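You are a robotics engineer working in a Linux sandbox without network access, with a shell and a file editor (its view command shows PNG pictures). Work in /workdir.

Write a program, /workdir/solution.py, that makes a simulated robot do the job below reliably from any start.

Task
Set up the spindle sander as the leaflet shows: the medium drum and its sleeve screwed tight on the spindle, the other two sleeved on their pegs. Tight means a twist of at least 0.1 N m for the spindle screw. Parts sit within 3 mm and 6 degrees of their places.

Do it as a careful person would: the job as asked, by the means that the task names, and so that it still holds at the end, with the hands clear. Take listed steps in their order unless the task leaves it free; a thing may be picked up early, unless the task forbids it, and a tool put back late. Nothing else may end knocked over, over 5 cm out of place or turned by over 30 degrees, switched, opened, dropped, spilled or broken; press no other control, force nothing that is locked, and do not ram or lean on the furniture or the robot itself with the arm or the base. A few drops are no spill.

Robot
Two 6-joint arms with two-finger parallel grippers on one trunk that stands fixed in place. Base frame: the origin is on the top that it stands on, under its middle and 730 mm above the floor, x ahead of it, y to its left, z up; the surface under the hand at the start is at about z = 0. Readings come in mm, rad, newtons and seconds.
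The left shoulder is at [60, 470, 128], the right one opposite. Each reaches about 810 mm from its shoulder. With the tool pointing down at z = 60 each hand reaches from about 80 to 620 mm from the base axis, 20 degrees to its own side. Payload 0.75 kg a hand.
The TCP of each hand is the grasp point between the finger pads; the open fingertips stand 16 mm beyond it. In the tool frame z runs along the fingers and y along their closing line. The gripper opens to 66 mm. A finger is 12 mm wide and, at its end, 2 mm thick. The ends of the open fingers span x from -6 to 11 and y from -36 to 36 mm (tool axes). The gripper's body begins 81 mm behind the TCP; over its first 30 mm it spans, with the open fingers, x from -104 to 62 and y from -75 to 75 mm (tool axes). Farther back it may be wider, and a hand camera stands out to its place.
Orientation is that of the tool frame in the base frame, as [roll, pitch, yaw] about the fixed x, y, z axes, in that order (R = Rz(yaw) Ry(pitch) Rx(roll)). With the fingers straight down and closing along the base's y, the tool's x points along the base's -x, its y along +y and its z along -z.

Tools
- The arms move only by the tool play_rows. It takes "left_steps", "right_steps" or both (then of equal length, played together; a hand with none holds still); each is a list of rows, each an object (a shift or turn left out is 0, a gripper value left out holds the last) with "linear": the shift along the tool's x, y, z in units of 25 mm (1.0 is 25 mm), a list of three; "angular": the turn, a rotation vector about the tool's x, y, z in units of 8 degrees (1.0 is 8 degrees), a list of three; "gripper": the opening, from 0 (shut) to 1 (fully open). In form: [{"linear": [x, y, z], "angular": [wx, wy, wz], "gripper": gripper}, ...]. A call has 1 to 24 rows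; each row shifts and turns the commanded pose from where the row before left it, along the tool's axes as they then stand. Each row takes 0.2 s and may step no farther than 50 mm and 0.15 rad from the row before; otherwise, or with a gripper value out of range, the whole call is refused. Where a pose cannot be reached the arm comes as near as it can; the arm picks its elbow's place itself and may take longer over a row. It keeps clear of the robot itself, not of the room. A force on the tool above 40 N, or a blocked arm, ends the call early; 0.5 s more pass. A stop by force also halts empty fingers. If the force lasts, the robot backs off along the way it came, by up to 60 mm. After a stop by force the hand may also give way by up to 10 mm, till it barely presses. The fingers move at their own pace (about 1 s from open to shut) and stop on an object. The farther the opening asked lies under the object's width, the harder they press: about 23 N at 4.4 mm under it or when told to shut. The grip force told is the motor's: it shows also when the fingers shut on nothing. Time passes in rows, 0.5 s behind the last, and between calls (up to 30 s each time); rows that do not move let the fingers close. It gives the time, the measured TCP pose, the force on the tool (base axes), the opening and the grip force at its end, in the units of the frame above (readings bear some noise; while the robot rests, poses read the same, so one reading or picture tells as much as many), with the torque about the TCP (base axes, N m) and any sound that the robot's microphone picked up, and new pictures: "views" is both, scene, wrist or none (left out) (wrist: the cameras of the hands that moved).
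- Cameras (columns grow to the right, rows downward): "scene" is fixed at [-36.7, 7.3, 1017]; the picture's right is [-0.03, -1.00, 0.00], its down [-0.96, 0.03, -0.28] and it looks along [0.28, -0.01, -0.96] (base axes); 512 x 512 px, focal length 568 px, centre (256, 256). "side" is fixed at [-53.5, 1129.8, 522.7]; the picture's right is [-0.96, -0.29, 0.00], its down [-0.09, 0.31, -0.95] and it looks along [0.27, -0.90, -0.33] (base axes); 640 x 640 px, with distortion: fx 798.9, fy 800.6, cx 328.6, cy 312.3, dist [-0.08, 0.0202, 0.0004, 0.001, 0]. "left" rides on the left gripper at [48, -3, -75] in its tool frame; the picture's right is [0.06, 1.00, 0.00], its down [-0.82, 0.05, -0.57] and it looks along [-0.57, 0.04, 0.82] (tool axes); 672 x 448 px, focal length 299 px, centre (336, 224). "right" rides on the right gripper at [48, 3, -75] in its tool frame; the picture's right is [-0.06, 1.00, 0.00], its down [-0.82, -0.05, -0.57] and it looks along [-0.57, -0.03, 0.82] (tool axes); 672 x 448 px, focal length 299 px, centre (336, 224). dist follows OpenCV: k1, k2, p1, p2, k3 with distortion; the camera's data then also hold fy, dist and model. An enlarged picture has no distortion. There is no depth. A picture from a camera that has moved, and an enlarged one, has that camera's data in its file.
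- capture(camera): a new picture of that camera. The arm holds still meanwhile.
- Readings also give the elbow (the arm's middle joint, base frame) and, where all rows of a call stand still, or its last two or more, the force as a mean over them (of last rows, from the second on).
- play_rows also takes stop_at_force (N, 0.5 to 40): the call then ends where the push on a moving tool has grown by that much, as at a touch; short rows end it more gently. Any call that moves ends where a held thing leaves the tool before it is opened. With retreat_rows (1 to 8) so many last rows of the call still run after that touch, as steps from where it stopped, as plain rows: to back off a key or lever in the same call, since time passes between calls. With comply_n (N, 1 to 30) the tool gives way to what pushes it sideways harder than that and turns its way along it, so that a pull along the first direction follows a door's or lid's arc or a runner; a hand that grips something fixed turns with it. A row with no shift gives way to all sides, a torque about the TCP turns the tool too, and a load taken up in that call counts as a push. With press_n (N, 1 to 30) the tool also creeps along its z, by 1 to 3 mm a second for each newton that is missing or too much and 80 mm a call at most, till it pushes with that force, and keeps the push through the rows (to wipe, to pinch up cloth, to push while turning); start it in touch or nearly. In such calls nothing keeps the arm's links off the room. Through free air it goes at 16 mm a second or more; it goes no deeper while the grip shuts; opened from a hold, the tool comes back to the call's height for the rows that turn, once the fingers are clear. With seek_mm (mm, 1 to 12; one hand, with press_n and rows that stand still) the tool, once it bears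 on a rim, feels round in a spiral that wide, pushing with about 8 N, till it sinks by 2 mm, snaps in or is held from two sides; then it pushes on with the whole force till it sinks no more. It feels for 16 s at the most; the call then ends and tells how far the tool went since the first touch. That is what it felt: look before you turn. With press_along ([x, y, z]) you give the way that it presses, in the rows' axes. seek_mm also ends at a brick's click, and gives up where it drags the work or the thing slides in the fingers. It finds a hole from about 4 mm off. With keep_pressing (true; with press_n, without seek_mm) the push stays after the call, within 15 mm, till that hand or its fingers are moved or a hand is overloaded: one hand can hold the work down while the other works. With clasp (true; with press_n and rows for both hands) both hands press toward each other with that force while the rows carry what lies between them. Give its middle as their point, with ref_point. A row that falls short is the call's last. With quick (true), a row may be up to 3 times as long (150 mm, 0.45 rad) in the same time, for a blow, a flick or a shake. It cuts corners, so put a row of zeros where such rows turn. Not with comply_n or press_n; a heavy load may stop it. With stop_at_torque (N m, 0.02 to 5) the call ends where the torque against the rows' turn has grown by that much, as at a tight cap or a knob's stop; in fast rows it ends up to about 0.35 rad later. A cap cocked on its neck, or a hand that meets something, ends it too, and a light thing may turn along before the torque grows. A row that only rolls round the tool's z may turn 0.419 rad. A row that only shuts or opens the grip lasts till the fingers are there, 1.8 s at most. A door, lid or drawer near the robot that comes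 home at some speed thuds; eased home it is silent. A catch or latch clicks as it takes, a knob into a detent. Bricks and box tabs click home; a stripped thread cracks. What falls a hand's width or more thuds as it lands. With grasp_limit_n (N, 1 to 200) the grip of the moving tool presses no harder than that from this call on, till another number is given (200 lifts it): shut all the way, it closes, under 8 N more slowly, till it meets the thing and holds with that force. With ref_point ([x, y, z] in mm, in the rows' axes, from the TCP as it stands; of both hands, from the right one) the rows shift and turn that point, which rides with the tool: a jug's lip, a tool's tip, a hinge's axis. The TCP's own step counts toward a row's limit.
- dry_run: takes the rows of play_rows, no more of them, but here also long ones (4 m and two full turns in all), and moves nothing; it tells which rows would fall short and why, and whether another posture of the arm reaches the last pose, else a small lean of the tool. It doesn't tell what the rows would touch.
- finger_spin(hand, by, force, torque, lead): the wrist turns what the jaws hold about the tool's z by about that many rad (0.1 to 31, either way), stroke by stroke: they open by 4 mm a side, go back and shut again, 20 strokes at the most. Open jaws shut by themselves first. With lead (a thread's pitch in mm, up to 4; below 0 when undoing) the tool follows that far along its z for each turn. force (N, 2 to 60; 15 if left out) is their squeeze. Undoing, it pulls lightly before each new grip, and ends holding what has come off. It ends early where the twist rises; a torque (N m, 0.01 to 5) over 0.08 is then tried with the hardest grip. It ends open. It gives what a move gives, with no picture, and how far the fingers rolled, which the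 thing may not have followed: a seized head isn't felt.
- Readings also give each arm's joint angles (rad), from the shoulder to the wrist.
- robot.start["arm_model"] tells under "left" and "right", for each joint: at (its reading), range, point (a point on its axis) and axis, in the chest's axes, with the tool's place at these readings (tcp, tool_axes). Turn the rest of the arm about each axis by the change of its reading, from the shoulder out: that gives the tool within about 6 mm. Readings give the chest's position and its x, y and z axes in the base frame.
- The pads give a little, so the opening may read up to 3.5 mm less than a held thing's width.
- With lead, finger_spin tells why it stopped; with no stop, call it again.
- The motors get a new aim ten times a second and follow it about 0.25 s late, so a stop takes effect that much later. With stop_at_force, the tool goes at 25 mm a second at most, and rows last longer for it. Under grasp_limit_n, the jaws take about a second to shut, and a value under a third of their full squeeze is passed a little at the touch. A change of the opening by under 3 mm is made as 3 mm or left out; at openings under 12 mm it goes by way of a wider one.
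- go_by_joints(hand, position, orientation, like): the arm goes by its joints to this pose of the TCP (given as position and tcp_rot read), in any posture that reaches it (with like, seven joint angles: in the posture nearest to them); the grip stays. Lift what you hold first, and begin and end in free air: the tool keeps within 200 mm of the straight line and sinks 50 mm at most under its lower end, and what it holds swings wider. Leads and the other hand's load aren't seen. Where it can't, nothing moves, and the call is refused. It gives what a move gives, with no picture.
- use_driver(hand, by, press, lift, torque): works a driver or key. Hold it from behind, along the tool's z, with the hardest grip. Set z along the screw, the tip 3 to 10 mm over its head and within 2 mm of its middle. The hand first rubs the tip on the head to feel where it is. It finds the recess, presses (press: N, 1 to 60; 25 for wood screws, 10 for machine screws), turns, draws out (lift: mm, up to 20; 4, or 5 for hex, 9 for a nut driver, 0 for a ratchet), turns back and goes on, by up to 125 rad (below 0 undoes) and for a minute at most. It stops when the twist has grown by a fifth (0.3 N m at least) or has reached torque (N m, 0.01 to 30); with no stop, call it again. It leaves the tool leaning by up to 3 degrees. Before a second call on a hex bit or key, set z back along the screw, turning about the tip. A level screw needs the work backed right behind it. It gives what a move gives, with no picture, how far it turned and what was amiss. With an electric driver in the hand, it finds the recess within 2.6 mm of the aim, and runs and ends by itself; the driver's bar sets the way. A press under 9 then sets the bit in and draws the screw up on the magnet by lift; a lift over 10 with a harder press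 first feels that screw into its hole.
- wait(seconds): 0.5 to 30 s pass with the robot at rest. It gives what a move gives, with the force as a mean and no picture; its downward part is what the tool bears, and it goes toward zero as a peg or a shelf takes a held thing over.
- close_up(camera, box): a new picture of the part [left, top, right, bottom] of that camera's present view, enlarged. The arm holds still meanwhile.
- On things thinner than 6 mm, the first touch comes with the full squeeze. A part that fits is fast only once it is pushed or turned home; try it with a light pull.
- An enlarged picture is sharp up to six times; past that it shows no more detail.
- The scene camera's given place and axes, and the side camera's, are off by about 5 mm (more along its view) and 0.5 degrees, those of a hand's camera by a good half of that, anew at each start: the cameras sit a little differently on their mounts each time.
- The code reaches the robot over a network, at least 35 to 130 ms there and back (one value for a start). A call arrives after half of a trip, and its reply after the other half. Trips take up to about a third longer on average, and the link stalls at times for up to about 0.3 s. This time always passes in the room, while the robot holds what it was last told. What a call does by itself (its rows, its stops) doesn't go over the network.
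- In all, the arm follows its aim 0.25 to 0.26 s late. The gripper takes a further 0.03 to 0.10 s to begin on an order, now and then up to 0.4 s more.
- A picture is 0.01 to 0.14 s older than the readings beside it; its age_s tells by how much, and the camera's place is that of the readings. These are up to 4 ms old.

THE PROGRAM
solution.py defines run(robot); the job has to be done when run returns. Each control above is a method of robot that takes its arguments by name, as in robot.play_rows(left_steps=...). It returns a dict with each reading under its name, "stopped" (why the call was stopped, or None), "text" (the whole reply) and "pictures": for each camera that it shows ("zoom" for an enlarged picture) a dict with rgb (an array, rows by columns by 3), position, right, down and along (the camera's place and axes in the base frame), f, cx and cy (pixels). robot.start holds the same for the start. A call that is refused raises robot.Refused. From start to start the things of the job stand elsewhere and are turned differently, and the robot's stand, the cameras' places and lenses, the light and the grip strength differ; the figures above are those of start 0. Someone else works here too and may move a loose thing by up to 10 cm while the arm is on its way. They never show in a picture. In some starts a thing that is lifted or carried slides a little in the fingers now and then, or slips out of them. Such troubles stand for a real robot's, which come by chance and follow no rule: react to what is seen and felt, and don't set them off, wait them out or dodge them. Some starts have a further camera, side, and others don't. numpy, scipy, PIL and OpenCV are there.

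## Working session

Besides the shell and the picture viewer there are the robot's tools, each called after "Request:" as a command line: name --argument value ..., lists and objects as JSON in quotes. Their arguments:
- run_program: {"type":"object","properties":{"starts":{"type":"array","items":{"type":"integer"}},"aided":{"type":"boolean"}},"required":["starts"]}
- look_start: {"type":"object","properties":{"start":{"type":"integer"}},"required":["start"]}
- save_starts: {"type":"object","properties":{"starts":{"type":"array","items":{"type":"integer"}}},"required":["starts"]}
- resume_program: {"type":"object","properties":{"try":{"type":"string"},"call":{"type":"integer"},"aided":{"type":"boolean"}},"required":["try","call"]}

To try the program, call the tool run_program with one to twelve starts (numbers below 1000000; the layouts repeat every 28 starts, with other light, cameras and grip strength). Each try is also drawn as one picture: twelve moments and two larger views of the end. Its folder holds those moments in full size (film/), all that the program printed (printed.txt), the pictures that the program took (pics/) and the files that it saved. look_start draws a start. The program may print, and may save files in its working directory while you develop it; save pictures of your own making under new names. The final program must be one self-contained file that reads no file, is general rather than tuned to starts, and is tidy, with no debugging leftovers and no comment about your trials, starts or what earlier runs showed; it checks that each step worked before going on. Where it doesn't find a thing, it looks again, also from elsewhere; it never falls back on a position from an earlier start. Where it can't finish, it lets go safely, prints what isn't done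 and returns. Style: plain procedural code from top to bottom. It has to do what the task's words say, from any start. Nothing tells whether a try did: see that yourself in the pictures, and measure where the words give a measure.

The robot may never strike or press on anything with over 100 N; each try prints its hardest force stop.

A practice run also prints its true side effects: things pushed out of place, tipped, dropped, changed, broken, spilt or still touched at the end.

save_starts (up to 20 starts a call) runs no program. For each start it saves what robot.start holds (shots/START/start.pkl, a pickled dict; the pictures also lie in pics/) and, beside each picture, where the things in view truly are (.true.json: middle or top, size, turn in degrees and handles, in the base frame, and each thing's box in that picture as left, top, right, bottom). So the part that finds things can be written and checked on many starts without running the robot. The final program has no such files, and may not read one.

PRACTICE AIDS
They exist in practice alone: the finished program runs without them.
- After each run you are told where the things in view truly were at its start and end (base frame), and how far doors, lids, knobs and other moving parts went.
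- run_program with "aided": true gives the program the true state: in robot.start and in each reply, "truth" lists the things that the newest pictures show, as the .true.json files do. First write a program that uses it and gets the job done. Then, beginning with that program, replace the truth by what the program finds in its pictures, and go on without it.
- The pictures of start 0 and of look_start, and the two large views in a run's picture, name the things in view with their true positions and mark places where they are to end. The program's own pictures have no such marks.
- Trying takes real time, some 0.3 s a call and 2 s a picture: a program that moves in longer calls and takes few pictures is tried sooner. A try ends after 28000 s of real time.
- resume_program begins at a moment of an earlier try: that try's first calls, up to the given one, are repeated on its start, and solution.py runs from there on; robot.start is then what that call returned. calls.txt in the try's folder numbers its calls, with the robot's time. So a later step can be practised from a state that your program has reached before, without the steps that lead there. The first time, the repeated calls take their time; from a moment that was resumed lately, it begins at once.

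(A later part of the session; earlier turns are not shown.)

View /workdir/v/m.png

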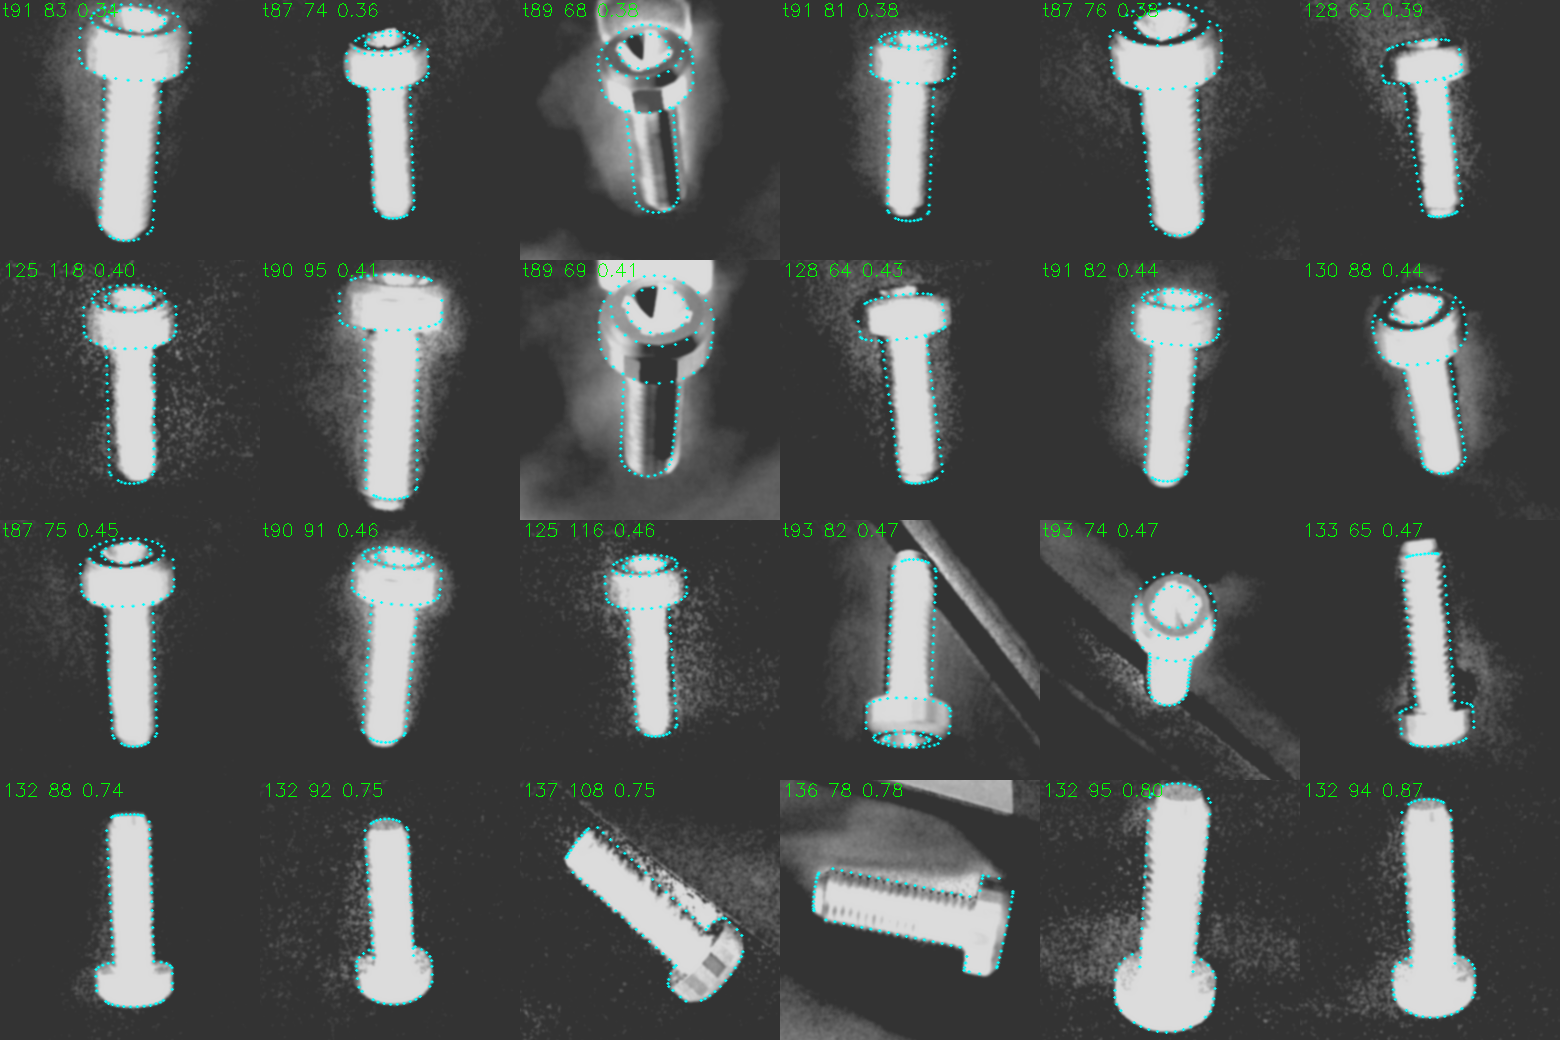

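```bash
cd /workdir && wc -l src/*.py && cat src/a_const.py src/b_geom.py src/c_edges.py
```

```text
   104 src/a_const.py
   100 src/b_geom.py
   351 src/c_edges.py
   113 src/d_arm.py
   165 src/e_room.py
   243 src/f_look.py
   304 src/g_survey.py
   232 src/h_plan.py
   248 src/i_work.py
   221 src/j_driver.py
   110 src/k_job.py
  2191 total
"""Sets up the spindle sander as its leaflet shows.

The scene camera maps the bench. Each arm is then calibrated against the sander, and every part is
picked and fitted by matching its known outline in the hand's camera. Lengths are in mm and angles in
rad. A pose is a 4 x 4 matrix in the base frame. A part's origin is the middle of its lower end, with z
along its axis. The sander's origin is where the spindle meets the table's top, with x toward the pegs.
"""
from types import SimpleNamespace as Record

import cv2
import numpy as np
from scipy.optimize import least_squares
from scipy.spatial.transform import Rotation

UP = np.array([0.0, 0.0, 1.0])
DEG = np.pi / 180
UPRIGHT = np.cos(2.5 * DEG)

# The arms.
HANDS = ('left', 'right')
SIDE = {'left': 1, 'right': -1}
SHOULDER = {'left': np.array([60.0, 470.0, 128.0]), 'right': np.array([60.0, -470.0, 128.0])}
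UPPER_ARM, FOREARM, HAND_LENGTH, ELBOW_BEND = 305.94, 300.0, 199.7, 0.1974
JOINT_LOW = np.array([-1.6, -1.2, 0.42, -2.6, 0.3, -2.95])
JOINT_HIGH = np.array([2.2, 1.15, 2.8, 2.6, 2.12, 2.95])
JOINT_SWEEP = np.array([500, 500, 400, 250, 250, 250])
RUN_UP = np.array([0.017, -0.03, -0.03, -0.024, 0.02, 0.02])
FULL_OPENING, PAD_GIVE = 66.0, 0.4
FINGER_TIP = np.array([3.0, 0.0, 16.2])
PARKED = np.array([170.0, 0.0, 200.0])
OFFSET_DOUBT = np.array([0.015, 0.02, 0.03, 0.04, 0.04, 0.04])
MOUNT_DOUBT = np.array([0.004, 0.006, 0.004])
SANDER_DOUBT = np.array([10, 10, 10, 0.04, 0.04, 0.03])

# The hand's shape. A finger's sections: way back from its end, its span in x and its faces beyond the opening.
FINGER_SECTIONS = ((0, -2, 8, 0, 2), (12, -6, 10, 1, 8), (25, -11, 13, 2, 14), (40, -16, 16, 4, 21),
                   (58, -20, 20, 4, 29), (78, -24, 24, 4, 36))
HAND_BLOCKS = (((-24, -75, -111), (24, 75, -81), (3, 7, 2)), ((32, -20, -100), (66, 20, -66), (3, 3, 2)),
               ((-110, -25, -135), (-45, 25, -96), (4, 3, 2)), ((-40, -40, -175), (40, 40, -125), (3, 3, 2)))
LINK_RADIUS, POLE_RADIUS, POLE_TOP, FOOT_RADIUS, FOOT_TOP = 50.0, 45.0, 900.0, 110.0, 40.0
TURRET_RADIUS, TURRET_TOP = 80.0, 300.0
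FINGER_END_POINTS, SURFACES = 16, 4
AWKWARD, REST_NEAR = 9.0, np.array([280.0, 0.0, 0.0])
HEADINGS = np.arange(0, 360, 15) * DEG

# The sander.
TABLE_HALF, TABLE_UNDER = (85.0, 80.0), -7.2
HOLE_RADIUS, HOLE_FLOOR = 31.0, -8.0
SPINDLE_RADIUS, SPINDLE_TOP, DRUM_TOP = 6.35, 70.5, 67.0
PLATE_TOP, PLATE_END, PLATE_HALF, PAD_TOP, SANDER_FOOT = -55.0, 180.5, 70.0, -53.8, -69.5
LARGE_PEG, SMALL_PEG, PEG_TOP = (137.6, 32.05), (137.6, -45.3), -5.0
LARGE_PAD, SMALL_PAD, SANDER_WEIGHT = 30.2, 17.15, (20.0, 0.0, -50.0)

# The bench and the board that the things stand on.
BENCH_MIDDLE, BENCH_HALF, WORK_HALF, TILE = np.array([350.0, 0.0, 0.0]), (375, 600), (310, 540), 300
BOARD_HALF, BOARD_TOP, SANDER_LEVEL = (160.0, 400.0), 12.0, 82.0
STANDS, STAND_RADIUS = {'washer': (35, 190, 8), 'throat ring': (29, 275, 10), 'screw': (-35, 185, 14)}, 12
TOOL_BLOCK, BLOCK_HALF, BLOCK_TOP, DRIVER_HALF = (100, -340, 0), (35, 52.5), 70, (25, 27)
RIGHT_WALL, BACK_WALL = -612, 380
LEAFLET_FOOT, LEAFLET_LEAN, LEAFLET_HALF, LEAFLET_HEIGHT = 202, 27 * DEG, 210, 297

# Brightness, redness and yellowness of each material against the bench: the usual values and their spread.
TINT = np.float32([[1 / 3, 1, 0], [1 / 3, -1, 1], [1 / 3, 0, -1]])
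COLOURS = {'black': ((-1.0, -0.19, -0.3), (0.6, 0.1, 0.12)), 'steel': ((0.1, -0.17, -0.27), (0.8, 0.09, 0.1)),
           'red': ((-0.9, 0.68, -0.05), (1.0, 0.2, 0.2)), 'yellow': ((0.0, 0.03, 1.1), (0.7, 0.15, 0.35)),
           'brass': ((0.1, 0.0, 0.52), (0.8, 0.16, 0.2)), 'brown': ((-0.7, 0.13, 0.28), (0.7, 0.09, 0.11)),
           'blue': ((-0.8, -0.55, -0.8), (1.0, 0.18, 0.25))}

# The parts, in the leaflet's order. r, bore and h: radii and height. rim and mouth: their chamfers. The tool's
# point pad grips the axis at the height grip. On the sander a part enters at the level entry and rests at
# seat, while the fingers stay above the level stop.
TALL = dict(pad=(3, 0, 8), grip=57.5, stop=PAD_TOP)
DRUM = dict(TALL, bore=6.9, h=70.0, rim=2.0, mouth=1.0, colour='black', squeeze=14)
SLEEVE = dict(TALL, h=69.0, rim=0.3, mouth=0.4, squeeze=8)
FLAT = dict(pad=FINGER_TIP, rim=0.85, mouth=0.95, squeeze=200)
PARTS = {
    'washer': Record(**FLAT, r=21.5, bore=6.85, h=5.0, colour='steel', grip=-0.5,
                     seat=(0, 0, HOLE_FLOOR), entry=SPINDLE_TOP, stop=-5.0),
    'medium drum': Record(**DRUM, r=19.05, seat=(0, 0, HOLE_FLOOR + 5), entry=SPINDLE_TOP),
    'medium sleeve': Record(**SLEEVE, r=21.5, bore=19.6, colour='red', seat=(0, 0, HOLE_FLOOR + 5), entry=DRUM_TOP),
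    'throat ring': Record(**FLAT, r=30.0, bore=23.0, h=8.0, colour='yellow', grip=2.5,
                          seat=(0, 0, HOLE_FLOOR), entry=DRUM_TOP, stop=0.0),
    'clamp disc': Record(**FLAT, r=17.0, bore=3.45, h=9.0, colour='brass', grip=2.5,
                         seat=(0, 0, DRUM_TOP), entry=SPINDLE_TOP, stop=DRUM_TOP),
    'screw': Record(pad=(4, 0, 13), r=5.5, bore=0.0, h=24.0, rim=0.7, mouth=0.0, colour='steel', grip=21.4, squeeze=200,
                    seat=(0, 0, DRUM_TOP + 9 - 20), entry=DRUM_TOP + 9, stop=DRUM_TOP + 15),
    'large drum': Record(**DRUM, r=25.4, seat=(*LARGE_PEG, PAD_TOP), entry=PEG_TOP),
    'small drum': Record(**DRUM, r=12.7, seat=(*SMALL_PEG, PAD_TOP), entry=PEG_TOP),
    'large sleeve': Record(**SLEEVE, r=27.85, bore=25.95, colour='brown', seat=(*LARGE_PEG, PAD_TOP),
                           entry=PAD_TOP + 70),
    'small sleeve': Record(**SLEEVE, r=15.15, bore=13.25, colour='blue', seat=(*SMALL_PEG, PAD_TOP),
                           entry=PAD_TOP + 70),
}

# The electric screwdriver. Its origin is the bit's tip, and its black patches face along x. It runs when pressed.
DRIVER = Record(pad=(3, 0, 3), grip=178.0, r=21.0, h=220.0, squeeze=200)
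THINGS = {**PARTS, 'driver': DRIVER}
HANDLE_LOW, HANDLE_ROUND, PATCH_HALF, PATCH_LOW, PATCH_TOP = 113.3, 6.3, 13.0, 127.7, 192.3
NOSE_RADIUS, NOSE_LOW, SHAFT_RADIUS, BIT_RADIUS, BIT_TOP, POINT_TOP = 14.0, 94.7, 3.3, 3.0, 24.0, 5.0
SOCKET_RADIUS, SOCKET_DEPTH = 4.9, 64.0
DRIVER_LEAN, DRIVER_OPENING, DRIVER_PRESS = -76 * DEG, 54, 10
METALS = ('steel', 'brass')
SHANK_RADIUS, SHANK_LENGTH, HEAD_FACE, HEAD_RECESS, DISC_RECESS = 2.9, 20.0, 4.42, 2.88, 4.25
SCREW_TILT, SCREW_LOOSE, SEATED = 81.5 * DEG, 6.0, 3.0


# ---------------------------------------------------------------- poses and kinematics

def turn(vector):
    return cv2.Rodrigues(np.asarray(vector, float))[0]


def turn_vector(matrix):
    return Rotation.from_matrix(matrix).as_rotvec()


def frame(axes=np.eye(3), origin=(0, 0, 0)):
    pose = np.eye(4)
    pose[:3, :3], pose[:3, 3] = axes, origin
    return pose


def invert(pose):
    return frame(pose[:3, :3].T, -pose[:3, :3].T @ pose[:3, 3])


def nudge(step):
    """The pose of a small shift and turn, given as six numbers."""
    return frame(turn(step[3:6]), step[:3])


def shifted(pose, shift):
    return frame(pose[:3, :3], pose[:3, 3] + shift)


def carry(pose, points):
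    return np.asarray(points, float) @ pose[:3, :3].T + pose[:3, 3]


def unit(vector):
    return vector / (np.linalg.norm(vector, axis=-1, keepdims=True) + 1e-12)


def angle_between(a, b):
    return np.arccos(np.clip(unit(a) @ unit(b), -1, 1))


def swing(a, b):
    """The shortest turn that takes direction a to direction b."""
    return turn(unit(np.cross(a, b) + [1e-9, 0, 0]) * angle_between(a, b))


def about_z(angle):
    c, s = np.cos(angle), np.sin(angle)
    return np.array([[c, -s, 0], [s, c, 0], [0, 0, 1]])


def about_y(angle):
    c, s = np.cos(angle), np.sin(angle)
    return np.array([[c, 0, s], [0, 1, 0], [-s, 0, c]])


def pointing_down(heading, lean=0.0):
    """Tool axes with the camera looking toward the heading and the fingers leaning the same way."""
    return about_z(heading) @ about_y(np.pi - lean)


def elbow_of(hand, q):
    return SHOULDER[hand] + about_z(-SIDE[hand] * q[0]) @ about_y(q[1] + ELBOW_BEND) @ (UPPER_ARM * UP)


def tool_of(hand, q):
    s = -SIDE[hand]
    forearm = about_z(s * q[0]) @ about_y(q[1] + q[2])
    axes = forearm @ about_z(s * q[3]) @ about_y(q[4]) @ about_z(s * q[5])
    return frame(axes, elbow_of(hand, q) + FOREARM * forearm[:, 2] + HAND_LENGTH * axes[:, 2])


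def joints_of(hand, tool):
    """Joint angles for a tool pose, elbow up; the arm is stretched toward a pose that is too far."""
    s = -SIDE[hand]
    wrist = tool[:3, 3] - HAND_LENGTH * tool[:3, 2] - SHOULDER[hand]
    span = np.clip(np.linalg.norm(wrist), 50, UPPER_ARM + FOREARM - 1e-6)
    heading = np.arctan2(wrist[1], wrist[0])
    upper = np.arctan2(np.hypot(wrist[0], wrist[1]), wrist[2]) - np.arccos(
        (UPPER_ARM ** 2 + span ** 2 - FOREARM ** 2) / (2 * UPPER_ARM * span))
    bend = np.arccos((span ** 2 - UPPER_ARM ** 2 - FOREARM ** 2) / (2 * UPPER_ARM * FOREARM))
    m = (about_z(heading) @ about_y(upper + bend)).T @ tool[:3, :3]
    return np.array([s * heading, upper - ELBOW_BEND, bend + ELBOW_BEND, s * np.arctan2(m[1, 2], m[0, 2]),
                     np.arccos(np.clip(m[2, 2], -1, 1)), s * np.arctan2(m[2, 1], -m[2, 0])])


def wrist_reach(q):
    """How far the wrist is from the shoulder's upright axis, near which the arm cannot follow a straight way."""
    return UPPER_ARM * np.sin(q[1] + ELBOW_BEND) + FOREARM * np.sin(q[1] + q[2])


def joint_room(q):
    """How far the joint nearest to its limit is from it."""
    return min((q - JOINT_LOW).min(), (JOINT_HIGH - q).min())


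def heading_from(hand, point):
    return np.arctan2(point[1] - SHOULDER[hand][1], point[0] - SHOULDER[hand][0])


# ---------------------------------------------------------------- outlines: rows of point and tangent

def line_edges(a, b, count):
    a, b = np.array(a, float), np.array(b, float)
    steps = (np.arange(count)[:, None] + 0.5) / count
    return np.c_[a + steps * (b - a), np.tile(unit(b - a), (count, 1))]


def circle_edges(centre, radius, count):
    angles = (np.arange(count) + 0.5) * 2 * np.pi / count
    c, s = np.cos(angles), np.sin(angles)
    return np.c_[centre + radius * np.c_[c, s, 0 * c], -s, c, 0 * c]


def flank_edges(centre, radius, low, high, eye, count):
    """The two straight sides of an upright cylinder as they show from the eye."""
    dx, dy = eye[0] - centre[0], eye[1] - centre[1]
    if np.hypot(dx, dy) < radius + 1:
        return np.zeros((0, 6))
    angles = np.arctan2(dy, dx) + np.array([-1, 1]) * np.arccos(radius / np.hypot(dx, dy))
    feet = np.array(centre[:2]) + radius * np.c_[np.cos(angles), np.sin(angles)]
    return np.vstack([line_edges([*foot, low], [*foot, high], count) for foot in feet])


def behind_cylinder(points, eye, radius, low, high):
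    """Which points an upright cylinder about the z axis hides from the eye."""
    ray = eye - points
    rise = np.where(np.abs(ray[:, 2]) < 1e-6, 1e-6, ray[:, 2])
    ends = np.sort(np.c_[low - points[:, 2], high - points[:, 2]] / rise[:, None], axis=1)
    first, last = np.maximum(ends[:, 0], 0), np.minimum(ends[:, 1], 1)
    nearest = -(points[:, :2] * ray[:, :2]).sum(1) / ((ray[:, :2] ** 2).sum(1) + 1e-9)
    closest = points[:, :2] + np.clip(nearest, first, last)[:, None] * ray[:, :2]
    return (first < last) & (np.linalg.norm(closest, axis=1) < radius)


def rim_edges(profile, eye, count):
    """Where the circles of a turned profile, given as (radius, z) corners, are outline from the eye."""
    profile = np.array(profile, float)
    faces = np.diff(profile, axis=0)
    found = []
    for (radius, z), before, after in zip(profile[1:-1], faces[:-1], faces[1:]):
        edges = circle_edges([0, 0, z], radius, count)
        ray = eye - edges[:, :3]
        outward = (ray[:, :2] * edges[:, :2]).sum(1) / radius
        facing = [face[1] * outward - face[0] * ray[:, 2] for face in (before, after)]
        found.append(edges[facing[0] * facing[1] < 0])
    return np.vstack(found)


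def screw_edges(eye, shank=True):
    part = PARTS['screw']
    head = np.vstack([rim_edges([(0, SHANK_LENGTH), (part.r, SHANK_LENGTH), (part.r, part.h - 1.3),
                                 (HEAD_FACE, part.h), (0, part.h)], eye, 28),
                      flank_edges((0, 0), part.r, SHANK_LENGTH, part.h - 1.3, eye, 2)])
    if eye[2] > part.h + 0.25 * np.hypot(*eye[:2]):
        face = circle_edges([0, 0, part.h], HEAD_FACE, 22)
        head = np.vstack([head, face[face[:, :2] @ eye[:2] > 0], circle_edges([0, 0, part.h], HEAD_RECESS, 16)])
    if not shank:
        return head
    shank = np.vstack([rim_edges([(0, 0), (SHANK_RADIUS - part.rim, 0), (SHANK_RADIUS, part.rim),
                                  (SHANK_RADIUS, SHANK_LENGTH)], eye, 24),
                       flank_edges((0, 0), SHANK_RADIUS, 1, SHANK_LENGTH - 0.5, eye, 16)])
    return np.vstack([shank[~behind_cylinder(shank[:, :3], eye, part.r + 0.2, SHANK_LENGTH, part.h)],
                      head[~behind_cylinder(head[:, :3], eye, SHANK_RADIUS + 0.2, 0, SHANK_LENGTH)]])


def part_edges(name, eye):
    """A part's outline and the mouth of its bore as they show from the eye, in the part's frame."""
    if name == 'screw':
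        return screw_edges(eye)
    p = PARTS[name]
    edges = [rim_edges([(0, 0), (p.r - p.rim, 0), (p.r, p.rim), (p.r, p.h - p.rim), (p.r - p.rim, p.h), (0, p.h)],
                       eye, 56),
             flank_edges((0, 0), p.r, p.rim, p.h - p.rim, eye, max(1, int(p.h / 4)))]
    if not -5 < eye[2] < p.h + 5:
        near, far = (p.h - p.mouth, p.mouth) if eye[2] > 0 else (p.mouth, p.h - p.mouth)
        far = DISC_RECESS if name == 'clamp disc' else far
        bore = circle_edges([0, 0, far], p.bore, int(20 + p.bore))
        through = bore[:, :2] + (eye[:2] - bore[:, :2]) * (near - far) / (eye[2] - far)
        edges += [circle_edges([0, 0, near], p.bore, int(12 + p.bore)),
                  bore[np.linalg.norm(through, axis=1) < p.bore - 0.5]]
    if p.colour in METALS:
        level = p.h if eye[2] > 0 else 0
        face = circle_edges([0, 0, level], p.r - p.rim, 56)
        edges += [face[face[:, :2] @ eye[:2] > p.r ** 2], circle_edges([0, 0, level], p.bore + p.mouth, 16)]
    return np.vstack(edges)


def behind_handle(points, eye):
    """Which points the driver's handle hides from an eye that faces its patch."""
    flat = DRIVER.r - HANDLE_ROUND
    return np.any([behind_cylinder(points - [flat, y, 0], eye - [flat, y, 0], HANDLE_ROUND + 0.3, HANDLE_LOW + 5, DRIVER.h)
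                   for y in np.linspace(-flat, flat, 7)], axis=0)


def driver_edges(eye, lowest=0, patched=True):
    """The driver's outline above a level, as it shows from an eye on its x side, which may bear a patch."""
    flat, low, high = DRIVER.r - HANDLE_ROUND, HANDLE_LOW + HANDLE_ROUND, DRIVER.h - HANDLE_ROUND
    sides = np.vstack([flank_edges((x, y), HANDLE_ROUND, low, high, eye, 20) for x in (-flat, flat) for y in (-flat, flat)])
    bearing = (sides[:, 1] - eye[1]) / (eye[0] - sides[:, 0])
    edges = [sides[(bearing > bearing.max() - 1e-9) | (bearing < bearing.min() + 1e-9)]]
    for z, outward in ((low, -1), (high, 1)):
        corner = np.array([flat if outward * (eye[2] - z) < HANDLE_ROUND else -flat, 0, z])
        ray = unit((eye - corner) * [1, 0, 1])
        end = corner + outward * HANDLE_ROUND * np.array([-ray[2], 0, ray[0]])
        edges.append(line_edges(end - [0, flat, 0], end + [0, flat, 0], 14))
    if patched:
        patch = [(DRIVER.r + 0.3, side * PATCH_HALF, z)
                 for side, z in ((-1, PATCH_LOW), (1, PATCH_LOW), (1, PATCH_TOP), (-1, PATCH_TOP))]
        edges += [line_edges(a, b, 14) for a, b in zip(patch, np.roll(patch, 1, 0))]
    rims = np.vstack([circle_edges([0, 0, NOSE_LOW], NOSE_RADIUS, 40), circle_edges([0, 0, POINT_TOP], BIT_RADIUS, 20)])
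    shaft = np.vstack([flank_edges((0, 0), SHAFT_RADIUS, BIT_TOP, NOSE_LOW, eye, 24),
                       flank_edges((0, 0), BIT_RADIUS, POINT_TOP + 2, BIT_TOP, eye, 6)])
    shaft = shaft[~behind_cylinder(shaft[:, :3], eye, NOSE_RADIUS + 0.5, NOSE_LOW, low)]
    below = np.vstack([rims[rims[:, 0] > 0], shaft])
    return np.vstack([*edges, below[(below[:, 2] > lowest) & ~behind_handle(below[:, :3], eye)]])


def handle_outline(lowest, patched):
    """The driver's outline about the place where it is gripped."""
    middle = DRIVER.grip * UP
    return lambda eye: driver_edges(eye + middle, lowest, patched) - np.r_[middle, 0, 0, 0]


def table_levels(slant):
    """The levels at which a side of the table shows an edge when seen at that slant from outside."""
    return [0, TABLE_UNDER] if slant > 0.25 else [0]


def past_table(edges, eye):
    """Those of the sander's edges that its table does not hide from the eye."""
    through = edges[:, :2] + (eye[:2] - edges[:, :2]) * (HOLE_FLOOR / 2 - edges[:, 2:3]) / (eye[2] - edges[:, 2:3])
    return edges[(edges[:, 2] > HOLE_FLOOR / 2) | (np.abs(through) > np.add(TABLE_HALF, 4)).any(1)]


def sander_edges(eye, fitted=(), held=''):
    """The sander's sharp edges that show from the eye with the fitted parts on it, and a held sleeve's drum."""
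    a, b = TABLE_HALF
    edges = []
    for s in (-1, 1):
        edges += [line_edges([s * a, -b, z], [s * a, b, z], 24) for z in table_levels((s * eye[0] - a) / eye[2])]
        edges += [line_edges([-a, s * b, z], [a, s * b, z], 24) for z in table_levels((s * eye[1] - b) / eye[2])]
    hole = circle_edges([0, 0, 0], HOLE_RADIUS, 44)
    edges.append(hole[((eye[:2] - hole[:, :2]) * hole[:, :2]).sum(1) > -HOLE_RADIUS * 35])
    if 'medium drum' not in fitted:
        edges.append(circle_edges([0, 0, SPINDLE_TOP - 0.5], 3.15, 14))
    low = [circle_edges([*LARGE_PEG, PAD_TOP], LARGE_PAD, 36), circle_edges([*SMALL_PEG, PAD_TOP], SMALL_PAD, 26)]
    if eye[0] < PLATE_END:
        low.append(line_edges([PLATE_END, -62, PLATE_TOP - 1.5], [PLATE_END, 62, PLATE_TOP - 1.5], 14))
    for s in (-1, 1):
        if s * eye[1] < PLATE_HALF:
            low.append(line_edges([90, s * PLATE_HALF, PLATE_TOP - 1.5], [172, s * PLATE_HALF, PLATE_TOP - 1.5], 9))
    edges = np.vstack(edges + [past_table(np.vstack(low), eye)])
    posts = [((0, 0), SPINDLE_RADIUS, HOLE_FLOOR, SPINDLE_TOP - 3), (LARGE_PEG, SPINDLE_RADIUS, PLATE_TOP, PEG_TOP),
             (SMALL_PEG, SPINDLE_RADIUS, PLATE_TOP, PEG_TOP)]
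    posts += [(p.seat[:2], p.r, p.seat[2], p.seat[2] + p.h) for p in map(PARTS.get, fitted) if p.h > 30]
    for (x, y), radius, bottom, top in posts:
        edges = edges[~behind_cylinder(edges[:, :3] - [x, y, 0], eye - [x, y, 0], radius + 1, bottom, top)]
    if held.endswith('sleeve'):
        drum, seat = held.replace('sleeve', 'drum'), PARTS[held].seat
        edges = np.vstack([edges, past_table(part_edges(drum, eye - seat) + [*seat, 0, 0, 0], eye)])
    return edges


def rectangle_edges(centre, half, spacing):
    corners = np.add(centre, np.array([[-1, -1, 0], [1, -1, 0], [1, 1, 0], [-1, 1, 0]]) * [*half, 0])
    return np.vstack([line_edges(a, b, int(np.linalg.norm(b - a) / spacing)) for a, b in zip(corners, np.roll(corners, 1, 0))])


def board_edges(eye):
    return np.vstack([rectangle_edges([0, 0, 0], BOARD_HALF, 14),
                      rectangle_edges(TOOL_BLOCK + BLOCK_TOP * UP, BLOCK_HALF, 14)])


def leaflet_edges(eye):
    """The lower part of the leaflet's border, about the middle of its foot."""
    left, right, upward = [0, LEAFLET_HALF, 0], [0, -LEAFLET_HALF, 0], about_y(LEAFLET_LEAN) @ (120 * UP)
    return np.vstack([line_edges(left, right, 40), line_edges(left, left + upward, 20), line_edges(right, right + upward, 20)])


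def finger_corners(opening, side):
    """The line that bounds a finger in its hand's camera: outer edge, tip and inner edge, in tool axes."""
    y = opening / 2 + np.array([15.9, 1.1, 0, 0, 3.5])
    return np.c_[[13.6, 8, 8, -2, -14.4], side * y, [-13.6, 16.4, 16.4, 16.2, -18.8]]


def finger_edges(opening):
    corners = [finger_corners(opening, side) for side in (-1, 1)]
    return np.vstack([line_edges(c[i], c[i + 1], count) for c in corners for i, count in ((0, 14), (2, 8), (3, 14))])


# ---------------------------------------------------------------- matching outlines to pictures

def project(pic, points):
    """Pixels of points given in the camera's frame."""
    return points[..., :2] / np.maximum(points[..., 2:], 1e-3) * pic.f + pic.centre


def project_edges(pic, pose, edges):
    """Pixels and unit tangents of a thing's edges, for its pose in the camera's frame."""
    pixels = project(pic, carry(pose, edges[:, :3]))
    return pixels, unit(project(pic, carry(pose, edges[:, :3] + 0.1 * edges[:, 3:])) - pixels)


def in_sight(pic, points, held=True):
    """Which points, in the camera's frame, lie in the picture and behind neither fingers nor held part."""
    pixels = np.round(np.clip(project(pic, points), -1e4, 1e4)).astype(int)
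    rows, columns = pic.free.shape
    seen = (points[:, 2] > 20) & (pixels >= 0).all(1) & (pixels < [columns, rows]).all(1)
    seen[seen] = pic.free[pixels[seen, 1], pixels[seen, 0]]
    if held and pic.held is not None:
        part, back = THINGS[pic.held[0]], invert(pic.held[1])
        points, eye = carry(back, points), back[:3, 3]
        seen &= ~behind_cylinder(points, eye, SHAFT_RADIUS + 0.5 if part is DRIVER else part.r + 1.5, -1, part.h + 1)
        if part is DRIVER:
            seen &= ~behind_handle(points, eye)
    return seen


def visible_edges(pic, pose, outline, held=True):
    edges = outline(invert(pose)[:3, 3])
    return edges[in_sight(pic, carry(pose, edges[:, :3]), held)]


def sample(image, pixels):
    return cv2.remap(image, pixels.astype(np.float32), None, cv2.INTER_LINEAR, borderMode=cv2.BORDER_REPLICATE)


def search_across(pic, pixels, tangents, reach):
    """For each pixel the normal, the way along it to the clearest colour step, and that step's size."""
    normals = tangents[:, ::-1] * [1, -1]
    offsets = np.arange(-reach - 1.5, reach + 1.6, 0.5)
    grid = pixels[:, None] + offsets[None, :, None] * normals[:, None]
    profile = sum(sample(pic.image, grid + k * tangents[:, None]) for k in (-1.2, 0, 1.2)) / 3
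    step = np.linalg.norm(profile[:, 4:] - profile[:, :-4], axis=2)
    before, here, after = step[:, :-2], step[:, 1:-1], step[:, 2:]
    offsets = offsets[3:-3]
    peaks = here * (here >= before) * (here >= after)
    best = np.argmax(np.sqrt(peaks) * np.exp(-0.5 * (offsets / reach) ** 2), axis=1)
    a, b, c, size = (values[np.arange(len(best)), best] for values in (before, here, after, peaks))
    return normals, offsets[best] + 0.25 * np.clip((a - c) / np.minimum(a - 2 * b + c, -1e-6), -1, 1), size


def fit_outline(pic, pose, outline, doubt, reaches=(6, 4, 3, 2), held=True):
    """Refines a pose in the camera's frame. doubt gives the leeway of its six numbers, in its own axes.

    Returns the pose, the share of the visible outline that lies on an edge, and how many points do.
    """
    start, share, count = pose, 0.0, 0
    stiffness = np.diag(1 / np.square(doubt))
    for reach in reaches:
        edges = visible_edges(pic, pose, outline, held)
        if len(edges) < 12:
            return pose, 0.0, 0
        pixels, tangents = project_edges(pic, pose, edges)
        normals, offsets, size = search_across(pic, pixels, tangents, reach)
        goal = (pixels * normals).sum(1) + offsets
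        trust = np.clip((size - 3) / 12, 0, 1)
        for width in (reach / 2, reach / 3, reach / 4, reach / 4):
            points = carry(pose, edges[:, :3])
            miss = (project(pic, points) * normals).sum(1) - goal
            depth = points[:, 2:]
            slope = np.c_[normals, -(points[:, :2] * normals).sum(1) / depth[:, 0]] * pic.f / depth @ pose[:3, :3]
            jacobian = np.c_[slope, np.cross(edges[:, :3], slope)]
            weight = trust / (1 + (miss / width) ** 2) ** 2
            strayed = invert(start) @ pose
            pull = stiffness @ np.r_[strayed[:3, 3], turn_vector(strayed[:3, :3])]
            pose = pose @ nudge(-np.linalg.solve(jacobian.T @ (weight[:, None] * jacobian) + stiffness,
                                                 jacobian.T @ (weight * miss) + pull))
        count = int(((np.abs(miss) < 1.0) & (size > 5)).sum())
        share = count / len(edges)
    return pose, share, count


def edge_maps(pic):
    """For eight directions, how clearly the picture shows an edge that runs that way."""
    if pic.maps is None:
        image = cv2.GaussianBlur(pic.image, (0, 0), 1.2)
        across, down = cv2.Sobel(image, -1, 1, 0) / 8, cv2.Sobel(image, -1, 0, 1) / 8
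        xx, xy, yy = (across * across).sum(2), (across * down).sum(2), (down * down).sum(2)
        slopes = [np.sqrt(np.maximum(s * s * xx - 2 * s * c * xy + c * c * yy, 0))
                  for c, s in zip(np.cos(np.arange(8) * np.pi / 8), np.sin(np.arange(8) * np.pi / 8))]
        maps = np.array([np.clip(slopes[i] - slopes[(i + 4) % 8] - 0.5, 0, None) for i in range(8)], np.float32)
        pic.maps = np.pad(maps / (maps + 3) * pic.free, ((0, 0), (1, 1), (1, 1)))
    return pic.maps


def edge_support(pic, pixels, tangents, shifts):
    """The mean edge clarity under the pixels for each of the shifts."""
    maps = edge_maps(pic)
    way = np.round(np.arctan2(tangents[:, 1], tangents[:, 0]) / np.pi * 8).astype(int) % 8
    at = np.round(pixels).astype(int)[None] + shifts[:, None] + 1
    columns, rows = np.clip(at[..., 0], 0, maps.shape[2] - 1), np.clip(at[..., 1], 0, maps.shape[1] - 1)
    return maps[way[None], rows, columns].mean(1)


def slide_outline(pic, poses, outline, reach, held=True):
    """Slides each candidate pose over the picture by up to reach pixels; returns the best match."""
    steps = np.arange(-(reach // 2) * 2, reach + 1, 2).astype(int)
    shifts = np.stack(np.meshgrid(steps, steps), -1).reshape(-1, 2)
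    best, found = -1.0, poses[0]
    for pose in poses:
        edges = visible_edges(pic, pose, outline, held)
        if len(edges) < 12:
            continue
        support = edge_support(pic, *project_edges(pic, pose, edges), shifts)
        support *= 1 - 0.1 * (shifts ** 2).sum(1) / reach ** 2
        if support.max() > best:
            middle = carry(pose, edges[:, :3].mean(0))
            moved = middle + np.append(shifts[support.argmax()] * middle[2] / pic.f, 0)
            best, found = support.max(), shifted(pose, moved - middle)
    return found


def variants(pose, centre, scales=(1,), turns=((0, 0, 0),)):
    """A pose moved along the line of sight to its centre and turned about that centre, in its own axes."""
    middle = carry(pose, centre)
    return [shifted(pose @ frame(turn(v), centre - turn(v) @ centre), (scale - 1) * middle)
            for scale in scales for v in turns]


def as_picture(raw):
    """A picture ready for matching, with its camera's pose as told."""
    u, _, v = np.linalg.svd(np.array([raw['right'], raw['down'], raw['along']], float).T)
    rgb = np.ascontiguousarray(raw['rgb'])
    free = np.zeros(rgb.shape[:2], bool)
    free[3:-3, 3:-3] = True
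    gain = np.clip(110 / max(np.percentile(rgb, 70), 1), 1, 2.5)
    return Record(rgb=rgb, image=cv2.GaussianBlur(rgb.astype(np.float32), (0, 0), 0.7) * np.float32(gain),
                  f=raw['f'], centre=np.array([raw['cx'], raw['cy']]) - 0.5, view=frame(u @ v, raw['position']),
                  free=free, held=None, maps=None)


def mask_fingers(pic, mount, opening):
    mask = np.zeros(pic.free.shape, np.uint8)
    for side in (-1, 1):
        c = project(pic, carry(invert(mount), finger_corners(opening, side)))
        below = c[4] + 8 * (c[4] - c[3])
        polygon = np.vstack([c, below, [side * 6000, below[1]], [side * 6000, c[0, 1]]])
        cv2.fillPoly(mask, [polygon.round().astype(np.int32)], 1)
    margin = 2 * int(2 + pic.f / 200) + 1
    pic.free &= cv2.dilate(mask, np.ones((margin, margin), np.uint8)) == 0


def nominal_mount(hand):
    s = SIDE[hand]
    u, _, v = np.linalg.svd(np.array([[0.0597 * s, 0.9982, 0], [-0.8167, 0.0488 * s, -0.575],
                                      [-0.574, 0.0343 * s, 0.818]]).T)
    return frame(u @ v, [47.5, -3.0 * s, -75.3])
```

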